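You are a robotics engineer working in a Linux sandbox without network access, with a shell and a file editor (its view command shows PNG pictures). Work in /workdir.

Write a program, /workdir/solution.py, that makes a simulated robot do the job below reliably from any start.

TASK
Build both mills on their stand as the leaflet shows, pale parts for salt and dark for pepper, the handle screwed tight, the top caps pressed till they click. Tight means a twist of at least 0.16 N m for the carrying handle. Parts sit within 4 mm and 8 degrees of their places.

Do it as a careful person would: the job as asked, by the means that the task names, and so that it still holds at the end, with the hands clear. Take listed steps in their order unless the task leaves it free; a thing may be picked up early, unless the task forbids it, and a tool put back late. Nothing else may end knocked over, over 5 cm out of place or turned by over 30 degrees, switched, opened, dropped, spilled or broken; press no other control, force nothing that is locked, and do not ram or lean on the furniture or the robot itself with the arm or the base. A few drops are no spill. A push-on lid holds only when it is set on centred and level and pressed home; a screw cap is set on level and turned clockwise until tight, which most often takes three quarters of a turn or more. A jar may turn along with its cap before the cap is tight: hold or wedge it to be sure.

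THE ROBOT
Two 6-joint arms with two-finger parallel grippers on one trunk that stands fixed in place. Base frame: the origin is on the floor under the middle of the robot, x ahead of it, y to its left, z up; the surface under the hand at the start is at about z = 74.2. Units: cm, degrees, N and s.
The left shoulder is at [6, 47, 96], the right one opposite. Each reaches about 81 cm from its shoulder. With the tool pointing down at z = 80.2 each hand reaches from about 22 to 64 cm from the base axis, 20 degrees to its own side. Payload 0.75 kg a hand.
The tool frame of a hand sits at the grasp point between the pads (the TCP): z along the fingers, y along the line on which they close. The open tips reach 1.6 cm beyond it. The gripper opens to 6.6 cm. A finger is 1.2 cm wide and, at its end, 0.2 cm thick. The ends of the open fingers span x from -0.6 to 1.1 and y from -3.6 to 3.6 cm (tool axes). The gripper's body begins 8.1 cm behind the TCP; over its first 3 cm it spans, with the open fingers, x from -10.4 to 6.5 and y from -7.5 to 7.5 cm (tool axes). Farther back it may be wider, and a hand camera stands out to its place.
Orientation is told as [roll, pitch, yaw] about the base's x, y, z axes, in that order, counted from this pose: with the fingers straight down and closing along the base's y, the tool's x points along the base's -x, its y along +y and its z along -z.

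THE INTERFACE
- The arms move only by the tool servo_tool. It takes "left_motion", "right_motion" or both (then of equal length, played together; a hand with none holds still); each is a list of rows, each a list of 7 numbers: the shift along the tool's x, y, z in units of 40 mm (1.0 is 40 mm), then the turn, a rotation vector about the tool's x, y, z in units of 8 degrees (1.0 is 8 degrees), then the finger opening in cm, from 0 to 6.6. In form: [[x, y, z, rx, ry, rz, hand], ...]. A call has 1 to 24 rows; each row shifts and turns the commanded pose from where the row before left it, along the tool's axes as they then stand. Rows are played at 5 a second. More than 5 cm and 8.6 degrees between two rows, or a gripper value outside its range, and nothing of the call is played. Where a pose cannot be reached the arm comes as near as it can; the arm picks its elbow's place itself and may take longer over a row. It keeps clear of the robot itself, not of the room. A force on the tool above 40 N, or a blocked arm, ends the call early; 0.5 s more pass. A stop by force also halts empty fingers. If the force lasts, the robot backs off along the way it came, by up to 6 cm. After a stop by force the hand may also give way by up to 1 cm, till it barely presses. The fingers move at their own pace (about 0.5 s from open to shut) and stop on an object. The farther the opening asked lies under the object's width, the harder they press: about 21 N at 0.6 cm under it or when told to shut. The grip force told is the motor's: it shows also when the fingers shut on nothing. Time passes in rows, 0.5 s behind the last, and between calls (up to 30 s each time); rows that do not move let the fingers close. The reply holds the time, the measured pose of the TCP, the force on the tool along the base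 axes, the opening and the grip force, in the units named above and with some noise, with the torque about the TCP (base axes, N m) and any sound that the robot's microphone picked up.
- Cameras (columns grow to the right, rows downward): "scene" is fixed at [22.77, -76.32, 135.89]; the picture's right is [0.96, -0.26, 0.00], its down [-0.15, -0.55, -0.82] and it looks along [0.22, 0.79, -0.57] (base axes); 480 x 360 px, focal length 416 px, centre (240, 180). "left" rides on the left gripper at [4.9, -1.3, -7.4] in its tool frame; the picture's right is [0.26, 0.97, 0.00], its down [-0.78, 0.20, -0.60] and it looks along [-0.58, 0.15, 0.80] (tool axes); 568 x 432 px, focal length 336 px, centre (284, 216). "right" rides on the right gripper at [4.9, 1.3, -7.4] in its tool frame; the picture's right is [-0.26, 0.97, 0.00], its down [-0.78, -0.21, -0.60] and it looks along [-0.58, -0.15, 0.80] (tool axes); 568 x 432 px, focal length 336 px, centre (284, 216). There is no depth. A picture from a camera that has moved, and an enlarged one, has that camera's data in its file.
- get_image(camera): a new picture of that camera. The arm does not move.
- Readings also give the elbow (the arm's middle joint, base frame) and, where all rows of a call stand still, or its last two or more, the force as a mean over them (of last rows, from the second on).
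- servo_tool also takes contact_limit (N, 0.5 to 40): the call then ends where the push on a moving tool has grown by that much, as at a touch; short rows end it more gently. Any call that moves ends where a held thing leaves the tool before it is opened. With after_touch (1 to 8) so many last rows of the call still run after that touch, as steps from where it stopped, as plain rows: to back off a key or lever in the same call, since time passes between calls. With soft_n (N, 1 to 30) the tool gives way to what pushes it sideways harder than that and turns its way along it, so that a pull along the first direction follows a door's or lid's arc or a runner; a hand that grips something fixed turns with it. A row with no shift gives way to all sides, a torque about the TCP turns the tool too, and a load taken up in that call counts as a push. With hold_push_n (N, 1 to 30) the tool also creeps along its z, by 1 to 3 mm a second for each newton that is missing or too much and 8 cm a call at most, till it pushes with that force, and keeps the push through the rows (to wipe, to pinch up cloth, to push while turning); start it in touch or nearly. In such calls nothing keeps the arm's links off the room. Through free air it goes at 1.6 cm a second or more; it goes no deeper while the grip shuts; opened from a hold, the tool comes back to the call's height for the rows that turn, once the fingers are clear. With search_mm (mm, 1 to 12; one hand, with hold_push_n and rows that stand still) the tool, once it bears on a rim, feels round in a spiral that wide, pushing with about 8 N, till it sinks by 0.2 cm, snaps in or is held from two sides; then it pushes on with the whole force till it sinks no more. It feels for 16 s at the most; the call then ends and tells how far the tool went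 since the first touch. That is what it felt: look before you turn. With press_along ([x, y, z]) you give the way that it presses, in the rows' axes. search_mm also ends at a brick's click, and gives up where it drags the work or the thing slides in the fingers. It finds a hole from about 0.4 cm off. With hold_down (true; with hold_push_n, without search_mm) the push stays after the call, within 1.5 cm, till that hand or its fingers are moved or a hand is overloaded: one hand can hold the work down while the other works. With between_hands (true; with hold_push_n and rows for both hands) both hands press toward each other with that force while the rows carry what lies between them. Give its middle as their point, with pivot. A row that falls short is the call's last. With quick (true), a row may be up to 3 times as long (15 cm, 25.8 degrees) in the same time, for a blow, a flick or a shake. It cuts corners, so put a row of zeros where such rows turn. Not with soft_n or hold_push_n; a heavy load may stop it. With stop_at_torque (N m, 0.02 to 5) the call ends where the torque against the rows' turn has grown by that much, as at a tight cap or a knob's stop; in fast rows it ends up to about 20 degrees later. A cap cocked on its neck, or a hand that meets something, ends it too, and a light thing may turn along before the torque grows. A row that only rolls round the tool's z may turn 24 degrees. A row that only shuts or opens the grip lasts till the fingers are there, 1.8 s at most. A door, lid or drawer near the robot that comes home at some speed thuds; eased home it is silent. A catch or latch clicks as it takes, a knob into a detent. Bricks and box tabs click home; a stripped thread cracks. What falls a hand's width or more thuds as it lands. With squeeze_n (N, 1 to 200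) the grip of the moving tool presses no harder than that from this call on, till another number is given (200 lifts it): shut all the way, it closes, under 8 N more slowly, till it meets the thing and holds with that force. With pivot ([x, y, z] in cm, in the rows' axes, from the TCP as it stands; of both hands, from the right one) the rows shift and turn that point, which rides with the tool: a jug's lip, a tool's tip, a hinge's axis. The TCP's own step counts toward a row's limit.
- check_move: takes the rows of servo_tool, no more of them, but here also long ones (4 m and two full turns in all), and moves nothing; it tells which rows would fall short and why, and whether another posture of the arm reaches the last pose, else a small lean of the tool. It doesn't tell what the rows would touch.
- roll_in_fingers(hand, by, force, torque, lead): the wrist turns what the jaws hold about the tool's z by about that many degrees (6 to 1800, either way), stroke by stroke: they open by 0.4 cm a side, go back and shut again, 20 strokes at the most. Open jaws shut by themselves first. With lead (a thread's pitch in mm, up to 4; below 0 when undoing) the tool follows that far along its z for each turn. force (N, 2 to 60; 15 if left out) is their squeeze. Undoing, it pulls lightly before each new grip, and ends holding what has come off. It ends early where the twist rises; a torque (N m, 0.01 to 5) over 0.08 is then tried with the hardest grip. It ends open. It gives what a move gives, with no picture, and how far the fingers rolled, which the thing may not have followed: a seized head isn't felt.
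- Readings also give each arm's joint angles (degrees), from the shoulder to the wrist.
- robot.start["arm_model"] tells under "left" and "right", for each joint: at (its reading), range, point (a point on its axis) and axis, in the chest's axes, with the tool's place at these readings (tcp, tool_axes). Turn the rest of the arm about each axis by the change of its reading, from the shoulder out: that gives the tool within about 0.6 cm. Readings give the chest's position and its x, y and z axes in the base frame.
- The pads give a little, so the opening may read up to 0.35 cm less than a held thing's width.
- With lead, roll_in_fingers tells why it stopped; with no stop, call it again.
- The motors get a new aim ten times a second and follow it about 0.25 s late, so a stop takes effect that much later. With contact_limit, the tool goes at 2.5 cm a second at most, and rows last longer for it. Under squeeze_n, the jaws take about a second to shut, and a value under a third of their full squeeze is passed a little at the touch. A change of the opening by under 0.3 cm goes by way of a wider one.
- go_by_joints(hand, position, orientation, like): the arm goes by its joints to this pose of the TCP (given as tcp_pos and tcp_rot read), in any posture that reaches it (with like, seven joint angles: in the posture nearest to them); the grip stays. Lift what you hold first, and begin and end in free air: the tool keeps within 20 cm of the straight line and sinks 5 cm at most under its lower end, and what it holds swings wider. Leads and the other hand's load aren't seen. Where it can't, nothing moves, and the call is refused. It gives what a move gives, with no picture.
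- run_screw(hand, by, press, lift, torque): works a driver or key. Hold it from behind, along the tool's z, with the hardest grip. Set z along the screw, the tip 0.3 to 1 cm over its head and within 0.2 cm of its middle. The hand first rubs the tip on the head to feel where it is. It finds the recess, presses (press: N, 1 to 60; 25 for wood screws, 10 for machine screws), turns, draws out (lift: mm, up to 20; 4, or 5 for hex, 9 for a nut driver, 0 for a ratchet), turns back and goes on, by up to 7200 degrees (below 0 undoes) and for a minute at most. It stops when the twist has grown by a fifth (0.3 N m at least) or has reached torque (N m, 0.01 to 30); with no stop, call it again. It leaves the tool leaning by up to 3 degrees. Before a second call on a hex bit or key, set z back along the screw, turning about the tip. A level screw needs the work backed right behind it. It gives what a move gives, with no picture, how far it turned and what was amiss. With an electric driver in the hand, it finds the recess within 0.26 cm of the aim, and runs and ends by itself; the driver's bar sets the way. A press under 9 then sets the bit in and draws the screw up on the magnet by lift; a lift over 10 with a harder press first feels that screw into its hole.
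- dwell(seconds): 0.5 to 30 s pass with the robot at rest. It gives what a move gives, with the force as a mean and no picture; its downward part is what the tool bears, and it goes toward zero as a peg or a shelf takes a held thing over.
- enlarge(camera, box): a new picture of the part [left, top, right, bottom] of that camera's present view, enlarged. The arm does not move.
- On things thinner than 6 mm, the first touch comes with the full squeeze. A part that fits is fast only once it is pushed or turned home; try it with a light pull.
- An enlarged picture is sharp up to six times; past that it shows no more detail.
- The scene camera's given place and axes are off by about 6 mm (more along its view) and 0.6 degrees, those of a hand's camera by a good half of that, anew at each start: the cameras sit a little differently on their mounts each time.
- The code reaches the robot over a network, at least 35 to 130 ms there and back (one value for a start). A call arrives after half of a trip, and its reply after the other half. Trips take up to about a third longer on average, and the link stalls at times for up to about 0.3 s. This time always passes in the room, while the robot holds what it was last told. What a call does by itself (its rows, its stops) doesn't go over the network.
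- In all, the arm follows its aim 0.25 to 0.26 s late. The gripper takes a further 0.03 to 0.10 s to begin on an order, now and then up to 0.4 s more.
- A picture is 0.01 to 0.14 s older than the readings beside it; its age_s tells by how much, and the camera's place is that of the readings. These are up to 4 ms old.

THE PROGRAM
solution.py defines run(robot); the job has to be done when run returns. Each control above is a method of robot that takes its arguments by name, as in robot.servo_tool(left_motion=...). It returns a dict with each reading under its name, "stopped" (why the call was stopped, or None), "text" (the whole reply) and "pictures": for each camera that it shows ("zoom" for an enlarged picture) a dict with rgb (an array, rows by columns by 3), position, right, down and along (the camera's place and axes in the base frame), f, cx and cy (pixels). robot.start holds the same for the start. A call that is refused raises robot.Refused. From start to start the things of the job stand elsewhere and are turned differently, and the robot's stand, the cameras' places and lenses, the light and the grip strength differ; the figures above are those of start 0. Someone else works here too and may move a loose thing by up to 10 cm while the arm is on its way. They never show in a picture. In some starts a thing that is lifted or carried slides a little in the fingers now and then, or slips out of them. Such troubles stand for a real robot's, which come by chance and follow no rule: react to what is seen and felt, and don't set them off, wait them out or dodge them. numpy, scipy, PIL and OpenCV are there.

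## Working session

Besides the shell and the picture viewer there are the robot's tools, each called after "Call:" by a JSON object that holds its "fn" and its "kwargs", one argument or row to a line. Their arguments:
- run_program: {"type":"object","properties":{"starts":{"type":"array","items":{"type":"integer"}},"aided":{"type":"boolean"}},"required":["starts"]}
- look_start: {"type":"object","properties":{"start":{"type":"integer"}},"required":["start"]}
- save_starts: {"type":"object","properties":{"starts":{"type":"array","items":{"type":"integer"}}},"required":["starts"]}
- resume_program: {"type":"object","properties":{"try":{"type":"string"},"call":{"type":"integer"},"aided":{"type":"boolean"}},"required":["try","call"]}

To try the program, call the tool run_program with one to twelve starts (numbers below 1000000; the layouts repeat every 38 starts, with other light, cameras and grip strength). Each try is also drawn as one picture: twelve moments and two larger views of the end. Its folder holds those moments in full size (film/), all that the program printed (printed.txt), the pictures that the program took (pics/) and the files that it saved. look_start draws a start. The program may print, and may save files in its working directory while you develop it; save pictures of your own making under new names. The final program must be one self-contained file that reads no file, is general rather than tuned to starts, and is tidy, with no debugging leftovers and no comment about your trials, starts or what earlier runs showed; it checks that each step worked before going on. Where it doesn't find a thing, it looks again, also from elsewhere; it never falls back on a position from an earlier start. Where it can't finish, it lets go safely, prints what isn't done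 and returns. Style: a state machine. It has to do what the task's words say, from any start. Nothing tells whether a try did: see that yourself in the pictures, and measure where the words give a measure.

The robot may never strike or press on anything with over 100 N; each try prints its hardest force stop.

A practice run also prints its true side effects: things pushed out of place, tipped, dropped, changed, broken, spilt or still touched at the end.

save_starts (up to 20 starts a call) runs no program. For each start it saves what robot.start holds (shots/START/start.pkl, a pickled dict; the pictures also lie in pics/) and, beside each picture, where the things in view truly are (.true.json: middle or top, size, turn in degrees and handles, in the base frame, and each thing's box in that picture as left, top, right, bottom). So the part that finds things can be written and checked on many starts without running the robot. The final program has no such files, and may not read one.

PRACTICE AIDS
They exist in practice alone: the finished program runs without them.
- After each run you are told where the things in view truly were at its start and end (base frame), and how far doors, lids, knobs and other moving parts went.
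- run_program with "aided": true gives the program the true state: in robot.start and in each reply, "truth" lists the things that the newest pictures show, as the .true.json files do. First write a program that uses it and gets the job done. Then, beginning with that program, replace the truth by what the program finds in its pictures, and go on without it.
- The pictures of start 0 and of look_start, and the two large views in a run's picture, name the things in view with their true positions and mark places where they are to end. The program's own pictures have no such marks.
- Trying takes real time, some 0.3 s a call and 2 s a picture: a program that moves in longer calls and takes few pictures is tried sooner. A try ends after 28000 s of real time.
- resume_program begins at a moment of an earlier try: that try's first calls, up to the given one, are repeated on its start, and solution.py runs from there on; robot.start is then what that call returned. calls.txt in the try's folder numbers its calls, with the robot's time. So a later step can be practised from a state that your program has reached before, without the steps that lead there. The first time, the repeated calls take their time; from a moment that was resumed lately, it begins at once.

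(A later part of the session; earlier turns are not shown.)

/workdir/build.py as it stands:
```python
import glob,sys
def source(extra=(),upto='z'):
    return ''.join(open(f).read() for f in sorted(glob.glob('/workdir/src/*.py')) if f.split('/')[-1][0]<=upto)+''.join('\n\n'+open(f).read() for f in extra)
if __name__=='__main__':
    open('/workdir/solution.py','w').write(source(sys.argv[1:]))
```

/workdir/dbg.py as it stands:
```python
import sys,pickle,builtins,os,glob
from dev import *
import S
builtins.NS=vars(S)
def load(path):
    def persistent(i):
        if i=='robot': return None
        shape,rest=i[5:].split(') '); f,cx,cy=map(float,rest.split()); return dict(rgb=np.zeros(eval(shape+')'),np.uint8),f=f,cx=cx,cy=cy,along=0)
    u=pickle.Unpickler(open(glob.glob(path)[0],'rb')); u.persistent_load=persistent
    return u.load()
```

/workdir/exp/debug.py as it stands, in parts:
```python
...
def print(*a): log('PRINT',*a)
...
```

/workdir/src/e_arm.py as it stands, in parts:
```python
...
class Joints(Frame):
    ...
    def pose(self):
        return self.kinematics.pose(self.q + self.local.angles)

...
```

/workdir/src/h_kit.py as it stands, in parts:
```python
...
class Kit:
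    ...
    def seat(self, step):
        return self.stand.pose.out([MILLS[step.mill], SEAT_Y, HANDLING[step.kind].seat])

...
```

```bash
cd /workdir && sed -n 880,932p runs/029_start18/out.txt | cut -c1-300; sed -n 1014,1073p runs/029_start18/out.txt | cut -c1-300
```

```text
   see 906 x1 0.77 rls head:0.76(115)/0.85(100)/0.98(23) spindle:0.54(6)/0.84(34)/0.00(0) moved [0.09 0.09 0.05] tilt 1.8 true [50.7, -12.6, 93.0] tilt 1 err [-0.23  0.1   0.16]
      play 908 r 2 err [-0.    0.14  0.06] [ 0.03  0.08 -0.23  0.26  0.02 -0.32] F [-5.4, -1.6, 1.3] M [0.1, -0.3, 0.01] w 5.24 23.3
      play 909 r 2 err [-0.08 -0.    0.05] [ 0.01 -0.09  0.05  0.11  0.15 -0.02] F [-11.0, -7.4, -0.5] M [0.24, -0.22, -0.08] w 5.24 23.8
   settle 907 +2 [0.06 0.13 1.06] -> [-0.1  -0.01  0.05] [ 0.21 -0.13 -0.16] True
909 thread ('head', 'pepper') t=1361 real=2166 cpu=217
      play 910 r 5 err [0.01 0.01 0.07] [ 0.01 -0.23  0.32 -0.02 -0.39  0.15] F [-1.4, 0.5, 3.7] M [-0.06, 0.23, 0.0] w 5.24 23.7
   see 912 x1 0.79 rl head:0.76(115)/0.82(100) moved [ 0.03 -0.01 -0.02] tilt 0.7 true [50.7, -12.7, 90.3] tilt 1 err [-0.23  0.05  0.19]
912 lower ('head', 'pepper') t=1362 real=2171 cpu=218
      play 913 r 6 err [-0.04 -0.08 -0.32] [-0.01  0.17  0.28 -0.08 -0.2  -0.22] F [-8.3, -5.9, -0.1] M [0.22, -0.2, -0.02] w 5.24 24.2
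      play 914 r 3 err [0.18 0.06 0.45] [-0.04 -0.19 -0.48 -0.06  0.25 -0.06] F [1.3, 0.5, 6.8] M [-0.25, 0.19, -0.03] w 5.24 24.0
914 release ('head', 'pepper') t=1366 real=2180 cpu=218
      play 917 r 5 err [-0.07  0.19 -0.47] [ 0.17  0.7  -0.39  0.11  0.18  0.06] F [-0.5, -0.4, -6.9] M [0.21, -0.19, -0.05] w 6.57 0.1
917 inspect ('head', 'pepper') t=1370 real=2186 cpu=218
   see 919 x1 0.68 rl head:0.69(108)/0.67(95) moved [-0.07  0.03 -0.03] tilt 0.4 true [50.8, -12.6, 87.2] tilt 0 err [-0.19  0.03  0.21]
919 choose ('cap', 'salt') t=1370 real=2188 cpu=218
   plan left cap [29.6  -5.34 74.17] lean 30 heading -86  []
919 approach ('cap', 'salt') t=1370 real=2189 cpu=219
      play 920 r 15 err [-0.03 -0.01  0.23] [ 0.09 -0.98  0.36 -0.08 -0.69 -0.29] F [5.5, 5.7, 2.6] M [0.25, -0.18, 0.0] w 6.57 0.1
      play 921 l 9 err [ 0.24 -0.41  0.02] [-0.07  0.56 -0.98  0.44 -0.09 -0.71] F [1.8, -2.2, 3.1] M [-0.17, -0.1, 0.12] w 3.9 0.1
   see 922 x1 0.90 l cap:0.90(57) moved [ 0.07 -0.01 -0.  ] tilt 0.2 
      play 923 l 5 err [-0.03  0.38 -0.15] [ 0.1  -0.28  0.79  0.15 -0.25  0.36] F [-5.4, 10.8, 4.5] M [0.26, 0.24, -0.18] w 3.9 0.0
   see 924 x1 0.84 l cap:0.84(71) moved [ 0.01  0.01 -0.  ] tilt 0.2 
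924 grasp ('cap', 'salt') t=1379 real=2198 cpu=220
      play 926 l 4 err [-0.17 -0.01  0.01] [-0.15 -0.05  0.01  0.21  0.2   0.08] F [-5.3, 12.9, 5.7] M [0.23, 0.27, -0.15] w 3.9 0.0
      play 927 l 2 err [-0.1  -0.16  0.05] [-0.11  0.08 -0.2  -0.32  0.06  0.22] F [-5.5, 8.9, 5.3] M [0.25, 0.21, -0.17] w 3.9 0.0
      play 928 l 2 err [-0.06 -0.03 -0.03] [-0.05  0.01  0.11 -0.34 -0.2   0.22] F [4.9, -7.8, -0.9] M [0.15, 0.14, -0.11] w 3.9 0.1
   settle 926 +2 [-0.16 -0.01  0.  ] -> [-0.06 -0.04 -0.03] [-0.08  0.07 -0.08] True
      play 930 l 5 err [ 0.03  0.12 -0.69] [ 0.01  0.8  -0.22  0.44 -0.07 -0.13] F [2.4, -5.6, -8.2] M [-0.27, -0.19, 0.15] w 1.59 24.2
930 carry ('cap', 'salt') t=1386 real=2206 cpu=220
      play 931 l 17 err [-0.15  0.    0.31] [ 0.09 -0.54  0.43 -0.74 -0.13  0.28] F [-15.2, 15.0, -3.4] M [-0.24, -0.17, 0.01] w 1.61 23.9
931 align ('cap', 'salt') t=1391 real=2212 cpu=220
      play 932 l 3 err [0.07 0.04 0.1 ] [ 0.13  0.1  -0.4  -0.25  0.42 -0.03] F [-11.5, 12.8, -1.2] M [0.22, 0.3, 0.07] w 1.61 24.1
      play 933 r 14 err [-0.1  -0.24 -0.12] [-0.06 -0.15  0.23 -0.49  0.41  0.6 ] F [-9.9, -8.4, -1.5] M [-0.2, 0.2, 0.16] w 6.57 0.0
   see 936 x1 0.87 lrs cap:0.80(56)/0.94(28)/0.97(14) spindle:0.83(16)/0.94(20)/0.83(14) moved [-0.05  0.11  0.03] tilt 0.3 
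      play 938 l 2 err [0.33 0.08 0.23] [ 0.28  0.06 -0.4  -0.07 -0.09  0.05] F [0.8, 0.9, 4.0] M [0.29, 0.29, 0.03] w 1.61 23.6
      play 939 l 2 err [ 0.08 -0.14  0.02] [-0.14  0.2  -0.3   0.44 -0.16  0.12] F [-3.1, 3.4, 0.4] M [-0.26, -0.21, 0.0] w 1.61 24.1
      play 940 l 2 err [-0.19  0.14 -0.43] [-0.08  0.14  0.32  0.19  0.32 -0.26] F [5.1, -7.2, -3.6] M [-0.18, -0.27, -0.04] w 1.61 24.6
      play 941 l 2 err [0.07 0.03 0.  ] [ 0.15  0.18 -0.37 -0.38  0.35 -0.1 ] F [0.7, -2.6, -3.4] M [0.29, 0.18, 0.01] w 1.61 24.2
   settle 937 +4 [0.18 0.19 1.24] -> [ 0.06  0.01 -0.  ] [0.07 0.65 0.37] True
941 thread ('cap', 'salt') t=1401 real=2232 cpu=221
      play 942 l 4 err [ 0.47 -0.28  0.69] [ 0.12 -0.03 -0.77 -0.01 -0.68 -0.05] F [11.2, -10.2, 9.6] M [0.19, 0.33, 0.03] w 1.64 24.0
942 lower ('cap', 'salt') t=1402 real=2236 cpu=221
942 press ('cap', 'salt') t=1402 real=2236 cpu=221
      play 943 l 3 err [ 0.13 -0.15  0.65] [-0.02 -0.47 -0.09  0.   -0.39  0.23] F [6.3, -3.9, 11.0] M [-0.1, -0.05, 0.01] w 1.61 24.3
      play 944 l 3 err [ 0.21 -0.28  0.97] [-0.06 -0.79  0.17  0.1  -1.15  0.02] F [12.8, -12.3, 16.6] M [0.26, 0.32, 0.02] w 1.61 24.2
      play 945 l 4 err [ 0.11 -0.13  1.29] [ 0.03 -1.12 -0.03 -0.17 -0.18 -0.19] F [-4.4, 3.4, 13.7] M [-0.31, -0.16, -0.01] w 1.62 24.4
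      play 946 l 5 err [ 0.32 -0.24  1.59] [ 0.02 -1.24 -0.15  0.13 -0.69 -0.3 ] F [3.2, -3.8, 15.1] M [0.28, 0.26, 0.01] w 1.61 24.4
947 release ('cap', 'salt') t=1409 real=2273 cpu=221
      play 950 l 5 err [ 0.09 -0.02 -0.4 ] [ 0.09  0.42  0.03 -0.19 -0.35  0.28] F [13.7, -15.5, -1.5] M [-0.21, -0.22, 0.0] w 3.88 0.0
950 inspect ('cap', 'salt') t=1413 real=2281 cpu=221
   see 952 x3 0.46 lr cap:0.49(70)/0.43(68) moved [ 0.03 -0.11  0.56] tilt 1.0 
PRINT Trouble in 'inspect': the cap is not home
952 recover ('cap', 'salt') t=1413 real=2285 cpu=223
   FOUND 993 stand(49.4,-5.3,0.1) 0.74/0.0 rack(60.0,-5.7,0.1) 0.80/0.0 handle(50.2,-5.2,2.6) 0.72/4.3 foot(50.1,2.3,1.6) 0.60/4.8 foot(50.5,-12.6,1.7) 0.56/4.8 spindle(50.1,2.3,2.2) 0.48/5.2 spindle(50.6,-12.6,2.2) 0.54/3.9 spring(50.0,2.2,4.3) 0.45/4.9 spring(50.6,-12.5,4.5) 0.64/4.9 ring(50.1,2.2
1092 choose ('cap', 'salt') t=1638 real=2611 cpu=265
   plan left cap [ 29.56 -19.82  74.18] lean 50 heading -91  []
1092 approach ('cap', 'salt') t=1638 real=2611 cpu=265
      play 1093 l 22 err [-0.12  0.22  0.01] [ 0.   -0.41  0.65  0.2   0.07  0.01] F [-6.5, 12.0, 5.2] M [0.12, 0.19, -0.3] w 3.86 0.0
   see 1094 x1 0.86 l cap:0.86(51) moved [ 0.11  0.02 -0.01] tilt 0.1 
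      play 1095 l 6 err [ 0.15 -0.15  0.08] [ 0.03  0.29 -0.8   1.15  0.16 -0.99] F [-8.4, 15.4, 7.1] M [-0.13, -0.14, 0.27] w 3.86 0.0
   see 1096 x1 0.86 l cap:0.86(69) moved [ 0.04 -0.03 -0.01] tilt 0.3 
1096 grasp ('cap', 'salt') t=1655 real=2630 cpu=265
      play 1098 l 4 err [ 0.05  0.01 -0.02] [-0.    0.04 -0.15  0.67  0.02 -0.43] F [-9.1, 17.9, 6.9] M [-0.14, -0.14, 0.24] w 3.86 0.0
   settle 1098 +0 [ 0.07  0.01 -0.04] -> [ 0.07  0.01 -0.04] [ 0.18 -0.25 -0.04] True
      play 1100 l 5 err [-0.05  0.03 -1.03] [-0.06  1.31 -0.94  0.71  0.18 -0.89] F [8.9, -16.9, -9.7] M [-0.19, -0.16, 0.28] w 1.61 23.7
1100 carry ('cap', 'salt') t=1661 real=2638 cpu=266
      play 1102 l 24 err [-0.1   0.12  0.27] [ 0.26 -0.51  0.74 -2.32 -0.05  2.23] F [3.1, -1.9, 4.4] M [0.12, 0.22, -0.26] w 1.61 23.2
1102 align ('cap', 'salt') t=1667 real=2649 cpu=266
      play 1103 l 3 err [-0.09  0.15 -0.21] [-0.   -0.15  0.62 -0.19 -0.39  0.02] F [-6.4, 6.7, 3.1] M [0.05, 0.29, -0.21] w 1.61 24.5
      play 1104 r 14 err [-0.16 -0.24 -0.19] [ 0.1  -0.14  0.28 -0.76  0.51  0.76] F [-8.7, -8.9, -2.1] M [-0.27, 0.19, 0.02] w 6.57 0.1
   see 1106 x1 0.54 lr cap:0.78(55)/0.91(35) spindle:0.66(16)/0.43(18) moved [ 0.01 -0.06 -0.01] tilt 1.2 
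      play 1108 l 2 err [ 0.1  -0.02  0.74] [ 0.06 -0.59 -0.15 -0.02  0.06 -0.41] F [5.1, -1.3, 8.2] M [0.06, 0.22, -0.25] w 1.61 24.0
      play 1109 l 2 err [ 0.11 -0.04  0.67] [ 0.03 -0.53 -0.06 -0.34 -0.15  0.38] F [4.8, -2.7, 11.0] M [0.03, 0.21, -0.25] w 1.61 24.3
      play 1110 l 2 err [ 0.12 -0.11  0.43] [-0.09 -0.26 -0.   -0.67 -0.6   0.29] F [-1.5, 3.4, 9.3] M [-0.18, -0.24, 0.18] w 1.62 24.6
      play 1111 l 2 err [ 0.11 -0.05  0.31] [-0.03 -0.19 -0.07 -0.14 -0.33  0.16] F [-3.3, 1.8, 10.0] M [-0.27, -0.25, 0.28] w 1.62 24.0
      play 1112 l 2 err [0.1  0.09 0.28] [ 0.21 -0.22 -0.05 -0.36  0.27  0.02] F [1.4, -0.8, 13.4] M [-0.16, -0.34, 0.24] w 1.62 24.0
   settle 1107 +5 [-0.13  0.22  0.89] -> [0.09 0.08 0.3 ] [-0.38  0.04  1.37] False
1112 thread ('cap', 'salt') t=1678 real=2687 cpu=267
      play 1113 l 5 err [ 0.21 -0.16  1.78] [-0.   -1.44 -0.22 -0.39 -0.16 -0.52] F [-1.1, 2.4, 18.7] M [0.01, 0.14, -0.16] w 1.62 24.1
1113 align ('cap', 'salt') t=1680 real=2696 cpu=267
      play 1114 l 3 err [-0.16  0.09 -0.75] [-0.07  0.4   0.52 -0.22 -0.28  0.43] F [-1.3, 0.6, -3.0] M [-0.16, -0.27, 0.27] w 1.61 23.4
   see 1116 x2 0.52 lr cap:0.50(57)/0.54(26) spindle:0.77(14)/0.39(13) moved [ 0.11 -0.01  0.03] tilt 1.0 
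      play 1118 l 2 err [-0.11 -0.05  0.1 ] [-0.08 -0.11 -0.1   0.46  0.31 -0.67] F [0.2, 1.5, 6.2] M [0.11, 0.22, -0.23] w 1.61 24.3
      play 1119 l 2 err [-0.08 -0.    0.09] [-0.02 -0.15  0.08 -0.03  0.12  0.41] F [0.0, 3.1, 7.9] M [0.02, 0.23, -0.25] w 1.61 24.1
   settle 1117 +2 [0.2  0.09 0.46] -> [-0.07  0.    0.1 ] [ 0.02 -0.27 -0.42] True
   see 1121 x5 0.74 lr cap:0.72(46)/0.76(26) spindle:0.77(14)/0.73(12) moved [-0.06 -0.16  0.2 ] tilt 12.4 
      play 1123 l 2 err [-0.17 -0.08  0.15] [-0.07 -0.22  0.16 -0.53  0.1  -0.15] F [-10.7, 9.4, 4.1] M [-0.21, -0.22, 0.13] w 1.61 24.4
      play 1124 l 2 err [0.22 0.07 0.23] [-0.   -0.22  0.11  0.74 -0.63 -0.37] F [-10.8, 11.6, 3.5] M [-0.31, -0.25, 0.13] w 1.61 23.7
      play 1125 l 2 err [0.26 0.14 0.21] [ 0.22 -0.02 -0.37  0.32  0.25  0.08] F [-9.3, 10.0, 4.3] M [-0.34, -0.3, 0.11] w 1.61 23.8
      play 1126 l 2 err [-0.29 -0.29  0.21] [-0.37 -0.24  0.12 -0.12 -0.14 -0.14] F [-11.1, 9.8, 4.4] M [-0.24, -0.35, 0.07] w 1.61 23.4
      play 1127 l 2 err [-0.23 -0.34  0.17] [-0.31 -0.1   0.03 -0.47 -0.25 -0.01] F [-12.1, 9.0, 5.7] M [-0.2, -0.3, 0.09] w 1.61 23.8
   settle 1122 +5 [-0.11 -0.38  0.22] -> [-0.27 -0.33  0.18] [-1.33 -0.92  3.1 ] False
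   see 1129 x1 0.74 lr cap:0.74(45)/0.80(25) spindle:0.78(14)/0.68(9) moved [-0.04 -0.04  0.06] tilt 2.7 
      play 1131 l 2 err [-0.19 -0.3   0.33] [-0.31 -0.06 -0.52  0.17  0.52 -0.2 ] F [-12.9, 8.7, 6.3] M [-0.38, -0.16, 0.11] w 1.61 24.1
      play 1132 l 2 err [0.34 0.22 0.28] [ 0.38 -0.14 -0.16 -0.12 -0.01  0.14] F [-11.6, 8.9, 8.0] M [-0.35, -0.19, 0.11] w 1.61 24.5
      play 1133 l 2 err [0.29 0.1  0.29] [ 0.28 -0.04 -0.36 -0.12  0.08 -0.13] F [-10.6, 10.3, 9.3] M [-0.21, -0.37, 0.11] w 1.61 23.9
      play 1134 l 2 err [0.22 0.06 0.29] [ 0.17 -0.   -0.51  0.15  0.34  0.01] F [-8.1, 8.9, 10.5] M [-0.13, -0.18, 0.08] w 1.61 24.4
      play 1135 l 2 err [ 0.16 -0.02  0.27] [ 0.06 -0.16 -0.04 -0.03 -0.36  0.26] F [1.6, 1.8, 12.6] M [-0.19, -0.14, 0.07] w 1.61 24.3
   settle 1130 +5 [-0.29 -0.39  0.28] -> [ 0.17 -0.03  0.28] [-0.44 -0.8   1.1 ] False
1135 thread ('cap', 'salt') t=1700 real=2812 cpu=271
      play 1136 l 5 err [0.16 0.11 0.03] [ 0.21 -0.06  0.15 -0.34 -0.3   0.02] F [5.0, -2.6, 16.0] M [0.24, 0.25, -0.11] w 1.57 23.7
1136 lower ('cap', 'salt') t=1702 real=2820 cpu=271
1136 press ('cap', 'salt') t=1702 real=2820 cpu=271
   !! 1137 servo_tool None thud
      play 1137 l 1 err [0.17 0.04 0.26] [ 0.14 -0.2   0.03 -0.18 -0.28  0.01] F [6.1, -3.8, 17.7] M [0.11, 0.32, -0.05] w 1.57 23.7
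      play 1138 l 2 err [ 0.25 -0.06  0.69] [ 0.09 -0.45 -0.22 -0.03 -0.27 -0.23] F [9.3, -5.4, 22.4] M [0.24, 0.31, -0.14] w 1.57 24.3
      play 1139 l 3 err [ 0.23 -0.12  1.08] [ 0.09 -0.75 -0.36 -0.16 -0.    0.12] F [4.1, 1.0, 24.9] M [0.18, 0.31, -0.12] w 1.57 23.8
      play 1140 l 4 err [ 0.32 -0.19  1.47] [ 0.11 -1.08 -0.27 -0.48 -0.38  0.07] F [3.8, -0.5, 27.2] M [-0.07, -0.1, 0.09] w 1.57 24.3
1141 release ('cap', 'salt') t=1707 real=2853 cpu=271
   TEXT t: 1711.8 | left_tcp_pos: [48.89, 4.3, 91.33] | left_tcp_rot: [2.1, -35.5, -67.1] | left_ft_force: [13.4, -12.4, -2.8] | left_ft_torque: [-0.24, -0.23, 0.15] | left_width: 3.87 | left_grasp_force: 0.1 | left_joint angles: [40.6, 33.3, 0.0, 76.7, 21.1, 38.6, -38.8] | left_elbow: [22.47, 32.99
      play 1144 l 5 err [-0.17  0.31 -2.32] [ 0.06  1.98  0.19  0.52  0.43 -0.35] F [13.4, -12.4, -2.8] M [-0.24, -0.23, 0.15] w 3.87 0.1
PRINT Trouble in 'release': the left arm falls short of its aim
1144 recover ('cap', 'salt') t=1712 real=2872 cpu=271
```

```bash
cd /workdir && cat mont.py dev.py | head -80; ls runs/029_start18/ov | sed -n 1,400p | tr '\n' ' ' | cut -c1-3000
```

```text
import sys
from PIL import Image, ImageDraw
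def mont(files,out,cols=2,scale=1.0,label=True):
    ims=[Image.open(f).convert('RGB') for f in files]
    w=int(max(i.width for i in ims)*scale); h=int(max(i.height for i in ims)*scale)
    rows=(len(ims)+cols-1)//cols
    M=Image.new('RGB',(w*cols,h*rows))
    for k,(i,f) in enumerate(zip(ims,files)):
        i=i.resize((int(i.width*scale),int(i.height*scale)),Image.LANCZOS)
        if label: ImageDraw.Draw(i).text((3,3),'/'.join(f.split('/')[-3:]),fill=(255,255,0))
        M.paste(i,((k%cols)*w,(k//cols)*h))
    M.save(out)
if __name__=='__main__':
    mont(sys.argv[4:],sys.argv[1],int(sys.argv[2]),float(sys.argv[3]))
import pickle, numpy as np, cv2, json
from scipy.spatial.transform import Rotation as Rot
from PIL import Image
def camR(p): return np.array([p['right'],p['down'],p['along']]).T
def proj(p,X,R=None,C=None):
    R=camR(p) if R is None else R; C=p['position'] if C is None else C
    Q=(np.asarray(X,float)-C)@R
    return np.stack([p['cx']+p['f']*Q[...,0]/Q[...,2],p['cy']+p['f']*Q[...,1]/Q[...,2]],-1),Q[...,2]
def circ(c,r,z,n=48):
    a=np.linspace(0,2*np.pi,n,endpoint=False); return np.stack([c[0]+r*np.cos(a),c[1]+r*np.sin(a),z+0*a],1)
def tile(ims,out,cols):
    h=max(i.shape[0] for i in ims); w=max(i.shape[1] for i in ims); rows=(len(ims)+cols-1)//cols
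    M=np.zeros((h*rows,w*cols,3),np.uint8)
    for k,i in enumerate(ims):
        if i.ndim==2: i=np.dstack([i]*3)
        M[(k//cols)*h:(k//cols)*h+i.shape[0],(k%cols)*w:(k%cols)*w+i.shape[1]]=i
    Image.fromarray(M).save(out)
def loadpic(path):
    p=json.load(open(path.replace('.png','.json')))
    p={k:(np.array(v) if isinstance(v,list) else v) for k,v in p.items()}
    p['rgb']=np.array(Image.open(path).convert('RGB')); return p
import build
open('/workdir/tmp/S.py','w').write(build.source())
import sys; sys.path.insert(0,'/workdir/tmp')
import S
from S import *
np.set_printoptions(precision=2,suppress=True,linewidth=160)
def truth_things(T):
    out=[]
    for t in T:
        k=t['name'].split()[-1]; c=t['centre']; h=SHAPES[k].height
        z=c[2]-h/2
        if abs(z-TABLE)<0.11 and t['foot_top_z'][0]>74.05: z=TABLE
        th=Thing(k,Pose([c[0],c[1],z],turn_z(t['yaw']))); th.name=t['name']; th.tilt=t['tilt']; out.append(th)
    return out
class FakeRobot:
    def __init__(s,start): s.start=start
def start_of(n): return pickle.load(open(f'/workdir/shots/{n}/start.pkl','rb'))
def prior(kind): return deviations(0.1,0.03,2 if kind=='head' else 0.15,0.4 if kind in('stand','rack') else 0.01)
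def cam_pose(p):
    u,_,v=np.linalg.svd(camR(p)); return Pose(p['position'],u@v)
def draw(pic,things,scale=1,others=(),flip=False,col=(255,0,0),spacing=5.0):
    im=cv2.resize(pic.rgb,None,fx=scale,fy=scale,interpolation=cv2.INTER_CUBIC)
    b=cv2.resize(pic.blind,None,fx=scale,fy=scale,interpolation=cv2.INTER_NEAREST)>0
    im[b,2]=np.minimum(im[b,2].astype(int)+50,255)
    for t in things:
        o=Outline(pic,t,list(things)+list(others),spacing)
        for u in o.uv: cv2.circle(im,tuple(int(v) for v in np.round(((u+0.5)*scale-0.5)*8)),6,col,-1,cv2.LINE_AA,3)
    return np.ascontiguousarray(im[::-1,::-1]) if flip else im
def finger_mask(rgb):
    m=(rgb.max(2)<48).astype(np.uint8); m=cv2.morphologyEx(m,cv2.MORPH_OPEN,np.ones((9,9),np.uint8))
    n,l=cv2.connectedComponents(m); keep=[k for k in set(l[-1])|set(l[:,0])|set(l[:,-1]) if k]
    return cv2.dilate(np.isin(l,keep).astype(np.uint8),np.ones((9,9),np.uint8))
R0=np.diag([-1.,1,-1])
def tcp_of(r,s): return Pose(r[s+'_tcp_pos'],Rot.from_euler('xyz',r[s+'_tcp_rot'],degrees=True).as_matrix()@R0)
import glob
def layout(n):
    T={}
    for f in glob.glob(f'/workdir/shots/{n%38}/pics/*.true.json'):
        j=json.load(open(f)); j=j if isinstance(j,list) else j.get('things',j)
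        for t in j: T[t['name'],tuple(t['centre'])]=t
    return [t for t in T.values()]
0040_s00.jpg 0040_s01.jpg 0040_s02.jpg 0040_s03.jpg 0040_s04.jpg 0040_s05.jpg 0040_s06.jpg 0040_s07.jpg 0040_s08.jpg 0040_s09.jpg 0040_s10.jpg 0040_s11.jpg 0040_s12.jpg 0040_s13.jpg 0040_s14.jpg 0040_s15.jpg 0040_s16.jpg 0040_s17.jpg 0040_s18.jpg 0040_s19.jpg 0068_0.jpg 0070_0.jpg 0118_s00.jpg 0118_s01.jpg 0118_s02.jpg 0118_s03.jpg 0118_s04.jpg 0118_s05.jpg 0118_s06.jpg 0118_s07.jpg 0118_s08.jpg 0118_s09.jpg 0118_s10.jpg 0118_s11.jpg 0118_s12.jpg 0118_s13.jpg 0118_s14.jpg 0118_s15.jpg 0118_s16.jpg 0118_s17.jpg 0118_s18.jpg 0118_s19.jpg 0146_0.jpg 0148_0.jpg 0157_0.jpg 0157_1.jpg 0157_2.jpg 0166_0.jpg 0166_1.jpg 0166_2.jpg 0170_0.jpg 0172_0.jpg 0182_0.jpg 0182_1.jpg 0182_2.jpg 0188_0.jpg 0188_1.jpg 0188_2.jpg 0193_0.jpg 0193_1.jpg 0193_2.jpg 0198_0.jpg 0213_0.jpg 0229_0.jpg 0244_0.jpg 0260_0.jpg 0277_0.jpg 0293_0.jpg 0309_0.jpg 0324_0.jpg 0341_0.jpg 0356_0.jpg 0371_0.jpg 0386_0.jpg 0401_0.jpg 0414_0.jpg 0414_1.jpg 0414_2.jpg 0417_0.jpg 0419_0.jpg 0428_0.jpg 0428_1.jpg 0436_0.jpg 0436_1.jpg 0439_0.jpg 0441_0.jpg 0452_0.jpg 0452_1.jpg 0452_2.jpg 0459_0.jpg 0459_1.jpg 0459_2.jpg 0467_0.jpg 0467_1.jpg 0467_2.jpg 0470_0.jpg 0472_0.jpg 0482_0.jpg 0482_1.jpg 0488_0.jpg 0488_1.jpg 0495_0.jpg 0495_1.jpg 0498_0.jpg 0500_0.jpg 0510_0.jpg 0510_1.jpg 0517_0.jpg 0517_1.jpg 0523_0.jpg 0523_1.jpg 0532_0.jpg 0532_1.jpg 0535_0.jpg 0537_0.jpg 0545_0.jpg 0545_1.jpg 0553_0.jpg 0553_1.jpg 0556_0.jpg 0558_0.jpg 0561_0.jpg 0563_0.jpg 0573_0.jpg 0573_1.jpg 0579_0.jpg 0579_1.jpg 0583_0.jpg 0583_1.jpg 0593_0.jpg 0593_1.jpg 0596_0.jpg 0598_0.jpg 0608_0.jpg 0608_1.jpg 0614_0.jpg 0614_1.jpg 0625_0.jpg 0625_1.jpg 0625_2.jpg 0628_0.jpg 0630_0.jpg 0641_0.jpg 0641_1.jpg 0641_2.jpg 0649_0.jpg 0649_1.jpg 0649_2.jpg 0656_0.jpg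 0656_1.jpg 0670_0.jpg 0670_1.jpg 0670_2.jpg 0673_0.jpg 0675_0.jpg 0687_0.jpg 0687_1.jpg 0692_0.jpg 0692_1.jpg 0699_0.jpg 0699_1.jpg 0709_0.jpg 0709_1.jpg 0712_0.jpg 0714_0.jpg 0725_0.jpg 0725_1.jpg 0725_2.jpg 0731_0.jpg 0731_1.jpg 0731_2.jpg 0738_0.jpg 0738_1.jpg 0738_2.jpg 0747_0.jpg 0747_1.jpg 0750_0.jpg 0752_0.jpg 0763_0.jpg 0763_1.jpg 0763_2.jpg 0768_0.jpg 0768_1.jpg 0774_0.jpg 0774_1.jpg 0783_0.jpg 0783_1.jpg 0786_0.jpg 0788_0.jpg 0800_0.jpg 0800_1.jpg 0800_2.jpg 0807_0.jpg 0807_1.jpg 0807_2.jpg 0812_0.jpg 0812_1.jpg 0812_2.jpg 0822_0.jpg 0822_1.jpg 0822_2.jpg 0825_0.jpg 0827_0.jpg 0840_0.jpg 0840_1.jpg 0840_2.jpg 0846_0.jpg 0846_1.jpg 0846_2.jpg 0851_0.jpg 0851_1.jpg 0851_2.jpg 0860_0.jpg 0860_1.jpg 0860_2.jpg 0864_0.jpg 0866_0.jpg 0876_0.jpg 0876_1.jpg 0876_2.jpg 0883_0.jpg 0883_1.jpg 0883_2.jpg 0891_0.jpg 0891_1.jpg 0891_2.jpg 0894_0.jpg 0896_0.jpg 0906_0.jpg 0906_1.jpg 0906_2.jpg 0912_0.jpg 0912_1.jpg 0919_0.jpg 0919_1.jpg 0922_0.jpg 0924_0.jpg 0936_0.jpg 0936_1.jpg 0936_2.jpg 0952_0.jpg 0952_1.jpg 0993_s00.jpg 0993_s01.jpg 0993_s02.jpg 0993_s03.jpg 0993_s04.jpg 0993_s05.jpg 0993_s06.jpg 0993_s07.jpg 0993_s08.jpg 0993_s09.jpg 0993_s10.jpg 0993_s11.jpg 0993_s12.jpg 0993_s13.jpg 0993_s14.jpg 0993_s15.jpg 0993_s16.jpg 0993_s17.jpg 0993_s18.jpg 0993_s19.jp
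```

```bash
cd /workdir && O=runs/029_start18/ov; python3 mont.py m1.png 3 0.9 $O/0936_0.jpg $O/0936_1.jpg $O/0936_2.jpg $O/0952_0.jpg $O/0952_1.jpg $O/1106_1.jpg
```

```text
(no output)
```

View /workdir/m1.png

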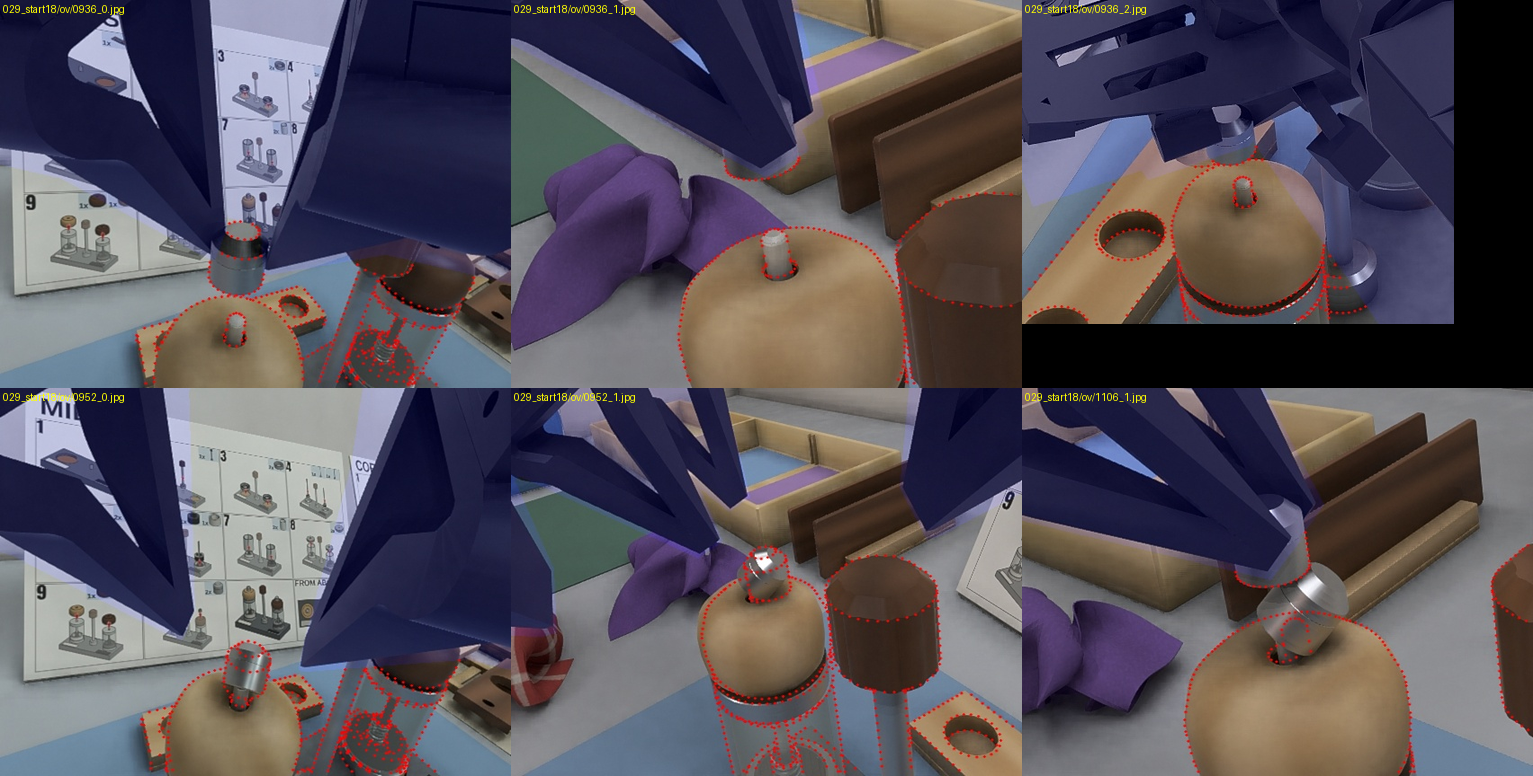

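```bash
cd /workdir && for s in 13 16 20; do echo == $s; grep -n "PRINT\|!!" runs/029_start$s/out.txt | cut -c1-200; done; n=$(grep -n "head is not home" runs/029_start13/out.txt | head -1 | cut -d: -f1); sed -n $((n-24)),$((n+1))p runs/029_start13/out.txt | cut -c1-260
```

```text
== 13
782:PRINT Trouble in 'inspect': the head is not home
823:PRINT Trouble in 'inspect': the head is not home
863:PRINT Trouble in 'inspect': the head is not home
930:   !! 973 servo_tool None snap
964:   !! 1002 servo_tool None snap
975:PRINT Both mills are built, the handle is tight and the caps have clicked.
== 16
871:PRINT Trouble in 'inspect': the head is not home
932:   !! 948 servo_tool None snap
959:   !! 971 servo_tool None snap
972:PRINT Both mills are built, the handle is tight and the caps have clicked.
== 20
459:PRINT Trouble in 'inspect': the handle is not home
1039:   !! 1040 servo_tool None snap
1068:   !! 1064 servo_tool None snap
1081:PRINT Both mills are built, the handle is tight and the caps have clicked.
   see 766 x1 0.78 r head:0.78(124) moved [-0.   -0.02 -0.  ] tilt 1.9 true [51.6, -25.6, 75.7] tilt 0 err [-0.03  0.03  0.15]
766 grasp ('head', 'pepper') t=1103 real=1969 cpu=131
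      play 768 r 4 err [-0.08 -0.03 -0.07] [ 0.12 -0.01  0.28 -1.13 -0.24  1.19] F [-11.1, -4.9, 4.3] M [-0.13, 0.23, -0.1] w 6.61 0.1
   settle 768 +0 [-0.08 -0.05 -0.08] -> [-0.08 -0.05 -0.08] [-0.17 -0.16 -0.08] True
      play 770 r 5 err [-0.18 -0.09 -0.43] [-0.12  0.43  0.03  0.91  0.11 -1.01] F [-0.2, 0.0, -7.6] M [0.08, -0.22, 0.06] w 5.2 32.7
770 carry ('head', 'pepper') t=1109 real=1974 cpu=131
      play 771 r 14 err [-0.06 -0.55  0.28] [-0.18 -0.93  1.01 -0.79 -0.1   0.37] F [-12.9, -9.3, -2.3] M [0.06, -0.19, -0.07] w 5.2 33.2
771 align ('head', 'pepper') t=1112 real=1978 cpu=131
      play 772 r 4 err [0.12 0.17 0.15] [ 0.07  0.28 -0.75 -0.05  0.38 -0.27] F [-11.9, -9.5, -1.5] M [-0.21, 0.19, 0.06] w 5.2 33.1
      play 773 l 14 err [-0.74  0.02 -0.09] [-0.55 -0.61  0.84  0.02  0.26  0.31] F [-6.3, 8.5, 1.1] M [0.13, 0.19, -0.17] w 6.6 0.1
   see 775 x1 0.75 rl head:0.72(119)/0.84(97) spindle:0.78(22)/0.72(36) moved [0.16 0.17 0.07] tilt 1.1 true [50.2, -10.7, 93.2] tilt 0 err [0.06 0.04 0.23]
      play 777 r 2 err [0.11 0.36 0.51] [ 0.17 -0.12 -0.57  0.13 -0.13 -0.16] F [1.6, 1.9, 4.3] M [-0.14, 0.1, 0.01] w 5.2 34.0
      play 778 r 2 err [ 0.02 -0.02 -0.  ] [-0.1  -0.07  0.16  0.27 -0.24 -0.29] F [2.4, 2.6, 4.3] M [-0.09, 0.08, 0.01] w 5.2 33.2
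   settle 776 +2 [0.17 0.47 1.41] -> [ 0.02 -0.01  0.02] [-0.05  0.23 -0.01] True
778 thread ('head', 'pepper') t=1121 real=1993 cpu=132
      play 779 r 5 err [-0.01 -0.05 -0.06] [-0.06 -0.04  0.2   0.1  -0.19 -0.06] F [2.0, 0.7, 3.6] M [-0.11, 0.18, 0.0] w 5.2 33.1
   see 781 x1 0.76 rl head:0.75(120)/0.77(103) moved [ 0.    0.01 -0.05] tilt 0.5 true [50.0, -11.2, 90.1] tilt 1 err [0.13 0.05 0.2 ]
781 lower ('head', 'pepper') t=1122 real=1998 cpu=133
      play 782 r 6 err [ 0.23 -0.    0.01] [-0.12  0.34 -0.62 -0.14  0.3  -0.03] F [2.3, 1.3, 4.7] M [-0.07, 0.24, 0.01] w 5.2 33.2
      play 783 r 4 err [0.12 0.15 0.41] [ 0.01 -0.31 -0.08  0.15 -0.31 -0.11] F [4.2, 3.2, 10.7] M [-0.36, 0.16, -0.01] w 5.2 32.6
783 release ('head', 'pepper') t=1126 real=2007 cpu=133
      play 786 r 6 err [-0.04 -0.02 -0.44] [ 0.    0.38  0.18  0.01 -0.25  0.2 ] F [13.2, 9.9, -2.0] M [0.16, -0.2, -0.03] w 6.6 0.0
786 inspect ('head', 'pepper') t=1130 real=2015 cpu=133
   see 788 x1 0.69 rl head:0.79(120)/0.57(86) moved [ 0.14  0.08 -0.04] tilt 1.8 true [50.2, -11.0, 87.2] tilt 0 err [0.16 0.09 0.14]
PRINT Trouble in 'inspect': the head is not home
788 recover ('head', 'pepper') t=1130 real=2017 cpu=133
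```

```bash
cd /workdir && n=$(grep -n "head is not home" runs/029_start16/out.txt | head -1 | cut -d: -f1); sed -n $((n-18)),$((n+1))p runs/029_start16/out.txt | cut -c1-260; n=$(grep -n "handle is not home" runs/029_start20/out.txt | head -1 | cut -d: -f1); sed -n $((n-22)),$((n+1))p runs/029_start20/out.txt | cut -c1-260
```

```text
      play 858 r 3 err [ 0.02 -0.02  0.08] [ 0.03  0.05 -0.25 -0.18  0.23 -0.11] F [-17.4, -19.2, -4.2] M [0.17, -0.23, -0.01] w 5.28 20.0
      play 859 l 11 err [-0.24  0.02 -0.33] [-0.23  0.13  0.07  2.14  0.38 -1.49] F [-6.0, 6.5, 1.9] M [0.15, 0.28, -0.24] w 6.59 0.0
   see 861 x1 0.76 rl head:0.73(122)/0.80(109) spindle:0.88(11)/0.70(34) moved [0.1  0.11 0.01] tilt 1.2 true [50.3, -0.7, 93.0] tilt 1 err [0.7  0.07 0.16]
      play 863 r 2 err [-0.05  0.13  0.2 ] [ 0.08 -0.12 -0.07  0.1  -0.09 -0.28] F [1.9, 4.3, 4.3] M [-0.25, 0.17, 0.0] w 5.28 19.8
      play 864 r 2 err [-0.02  0.04 -0.23] [ 0.06  0.31 -0.21 -0.05  0.11  0.21] F [-1.6, -0.1, 2.8] M [-0.15, 0.21, 0.05] w 5.28 19.9
      play 865 r 2 err [-0.03 -0.04 -0.31] [-0.05  0.2   0.13  0.15 -0.01  0.09] F [3.9, 5.9, -1.6] M [0.16, -0.25, -0.04] w 5.28 19.5
      play 866 r 2 err [ 0.02 -0.04 -0.16] [-0.07  0.26 -0.27  0.09  0.26 -0.12] F [-3.6, -4.1, -6.4] M [0.16, -0.17, 0.0] w 5.28 19.8
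   settle 862 +4 [0.23 0.2  1.23] -> [ 0.03 -0.04 -0.16] [-0.56  0.61  0.14] True
866 thread ('head', 'pepper') t=1188 real=2210 cpu=129
      play 867 r 4 err [0.12 0.05 0.01] [-0.05  0.65 -1.33  0.    0.88 -0.22] F [19.2, 18.3, 0.9] M [-0.17, 0.28, 0.05] w 5.28 20.2
   see 869 x1 0.75 rl head:0.77(122)/0.74(103) moved [ 0.05 -0.01 -0.01] tilt 0.1 true [50.3, -0.9, 90.2] tilt 1 err [0.67 0.13 0.18]
869 lower ('head', 'pepper') t=1190 real=2218 cpu=130
      play 870 r 6 err [ 0.04 -0.04 -0.26] [-0.04 -0.15  0.86 -0.04 -0.98 -0.16] F [3.5, 2.1, 3.5] M [-0.25, 0.18, 0.01] w 5.28 20.0
      play 871 r 3 err [0.15 0.08 0.46] [-0.02 -0.28 -0.19 -0.09 -0.13 -0.11] F [7.8, 5.4, 10.4] M [-0.28, 0.25, -0.01] w 5.28 19.6
871 release ('head', 'pepper') t=1194 real=2229 cpu=130
      play 874 r 5 err [-0.    0.07 -0.7 ] [ 0.02  0.85 -0.39  0.1   0.1   0.04] F [16.2, 17.0, -1.7] M [0.21, -0.14, -0.01] w 6.6 0.0
874 inspect ('head', 'pepper') t=1198 real=2240 cpu=130
   see 876 x1 0.68 rl head:0.73(112)/0.63(96) moved [ 0.03  0.04 -0.02] tilt 0.7 true [50.3, -0.8, 87.2] tilt 0 err [0.69 0.13 0.17]
PRINT Trouble in 'inspect': the head is not home
876 recover ('head', 'pepper') t=1198 real=2243 cpu=131
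      play 474 r 2 err [0.05 0.08 0.22] [-0.12  0.16 -0.4   1.04  0.26 -1.16] F [12.6, 10.5, 0.3] M [-0.09, 0.02, 0.18] w 2.62 32.9
      play 475 r 2 err [-0.09  0.09  0.2 ] [ 0.04 -0.12  0.01  0.62  0.05 -1.23] F [11.6, 9.9, 0.3] M [-0.21, 0.17, 0.15] w 2.62 32.4
      play 476 r 2 err [-0.05  0.12  0.2 ] [ 0.04 -0.06 -0.04  1.2  -0.12 -1.74] F [10.3, 9.1, 0.4] M [-0.22, 0.12, 0.17] w 2.62 32.6
      play 477 r 2 err [-0.08  0.12  0.22] [ 0.   -0.14  0.16  2.35 -0.42 -3.03] F [5.9, 6.2, 1.2] M [-0.19, 0.09, 0.1] w 2.62 32.9
      play 478 r 2 err [0.06 0.16 0.24] [-0.05  0.12 -0.49  1.16 -0.12 -1.23] F [-8.7, -12.3, 4.3] M [-0.09, 0.1, 0.08] w 2.62 33.2
      play 479 r 2 err [-0.05  0.16  0.25] [ 0.02 -0.15  0.17 -0.54 -0.74  0.14] F [-10.3, -16.8, 6.0] M [0.05, 0.05, 0.16] w 2.61 33.0
      play 480 r 2 err [-0.1   0.16  0.21] [ 0.16 -0.07 -0.03 -0.68 -0.14  0.38] F [-10.1, -14.6, 4.4] M [0.04, -0.09, 0.16] w 2.61 32.8
      play 481 r 2 err [-0.08  0.18  0.21] [ 0.14  0.02 -0.25 -0.23 -0.06 -0.21] F [-11.4, -15.9, 5.4] M [0.08, 0.0, 0.29] w 2.61 32.5
      play 482 r 2 err [-0.11  0.16  0.22] [ 0.11 -0.17  0.06 -0.1  -0.23 -0.29] F [-10.6, -16.8, 5.5] M [0.01, -0.03, 0.37] w 2.61 32.3
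482 regrip ('handle', None) t=584 real=1004 cpu=62
   see 485 x1 0.83 r handle:0.83(123) moved [-0.04  0.03 -0.02] tilt 0.8 true [50.6, 9.8, 84.8] tilt 0 err [ 0.26 -0.09 -0.  ]
      play 487 r 9 err [ 0.1   0.01 -0.25] [ 0.03  0.18  0.12  0.05 -0.52 -0.17] F [-14.2, -13.5, 2.2] M [-0.01, -0.12, -0.13] w 5.21 0.1
      play 488 r 2 err [0.06 0.01 0.26] [-0.17  0.31 -0.97  0.06  0.81 -0.05] F [12.4, 10.8, -1.6] M [-0.09, 0.13, 0.22] w 5.21 0.1
   settle 487 +1 [ 0.16 -0.02 -0.22] -> [0.07 0.01 0.23] [ 0.27 -0.06  0.69] True
489 screw ('handle', None) t=592 real=1015 cpu=62
      play 490 r 2 err [0.06 0.16 0.55] [-0.09  0.08 -0.77  0.75  0.43 -0.78] F [11.3, 11.0, -0.3] M [0.0, 0.07, 0.41] w 2.58 32.0
      play 491 r 2 err [-0.02  0.16  0.54] [ 0.14 -0.38  0.18  0.95 -0.6  -1.15] F [12.9, 12.3, -0.7] M [-0.07, 0.24, 0.47] w 2.55 31.9
      play 492 r 2 err [-0.04  0.14  0.54] [ 0.03 -0.35  0.12  1.93 -0.33 -2.39] F [13.3, 12.7, 0.7] M [-0.04, 0.29, 0.49] w 2.55 31.2
492 release ('handle', None) t=595 real=1020 cpu=62
      play 495 r 6 err [ 0.11  0.05 -1.09] [-0.03  1.14 -0.15  1.75 -0.37 -1.84] F [11.6, 11.5, -5.7] M [-0.09, 0.13, 0.2] w 5.16 0.0
495 inspect ('handle', None) t=600 real=1025 cpu=62
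   see 497 x1 0.73 rl handle:0.80(106)/0.68(257) moved [0.19 0.11 0.05] tilt 0.2 true [50.6, 9.8, 84.8] tilt 0 err [ 0.35 -0.05  0.05]
PRINT Trouble in 'inspect': the handle is not home
497 recover ('handle', None) t=600 real=1028 cpu=63
```

```bash
cd /workdir && cat > t48.py <<'E'
from dbg import *
import re
for run,n in (('029_start13',788),('029_start16',876),('029_start20',497)):
    job,name,n,extra=load('runs/%s/ck/%04d_recover.pkl'%(run,n))
    k=job.kit; st=job.goal.step
    print(run,'off',job.part.pose.p-k.seat(st),'tilt',job.part.tilt,'stand',k.stand.pose.p,k.stand.tilt,'fast',st in job.fast)
    for s,t in k.built.items():
        if s.mill==st.mill or s.mill is None: print('   ',s,t.pose.p-k.seat(s),'%.1f'%t.tilt)
E
python3 t48.py
```

```text
029_start13 off [0.42 0.5  0.07] tilt 1.8299940052737382 stand [48.66 -3.99 74.22] 0.5073514840529281 fast False
    Step(kind='handle', mill=None) [-0.06  0.01  0.04] 0.1
    Step(kind='foot', mill='pepper') [0.05 0.25 0.01] 0.3
    Step(kind='spindle', mill='pepper') [0.23 0.24 0.02] 0.6
    Step(kind='spring', mill='pepper') [ 0.18  0.22 -0.11] 0.2
    Step(kind='ring', mill='pepper') [0.12 0.33 0.04] 0.5
    Step(kind='barrel', mill='pepper') [0.26 0.32 0.06] 0.4
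    Step(kind='collar', mill='pepper') [0.25 0.36 0.05] 1.2
029_start16 off [0.41 0.47 0.14] tilt 0.6650305556999547 stand [49.35  6.34 74.2 ] 0.6178796418666895 fast False
    Step(kind='handle', mill=None) [0.03 0.07 0.04] 0.2
    Step(kind='foot', mill='pepper') [0.06 0.24 0.01] 1.4
    Step(kind='spindle', mill='pepper') [0.2  0.42 0.01] 0.7
    Step(kind='spring', mill='pepper') [ 0.25  0.38 -0.07] 0.3
    Step(kind='ring', mill='pepper') [0.16 0.35 0.06] 0.3
    Step(kind='barrel', mill='pepper') [0.22 0.45 0.11] 0.3
    Step(kind='collar', mill='pepper') [0.21 0.39 0.08] 1.5
029_start20 off [-0.64 -0.03  0.06] tilt 0.19560477070277874 stand [50.79  9.83 74.14] 0.2793082172169727 fast True
```

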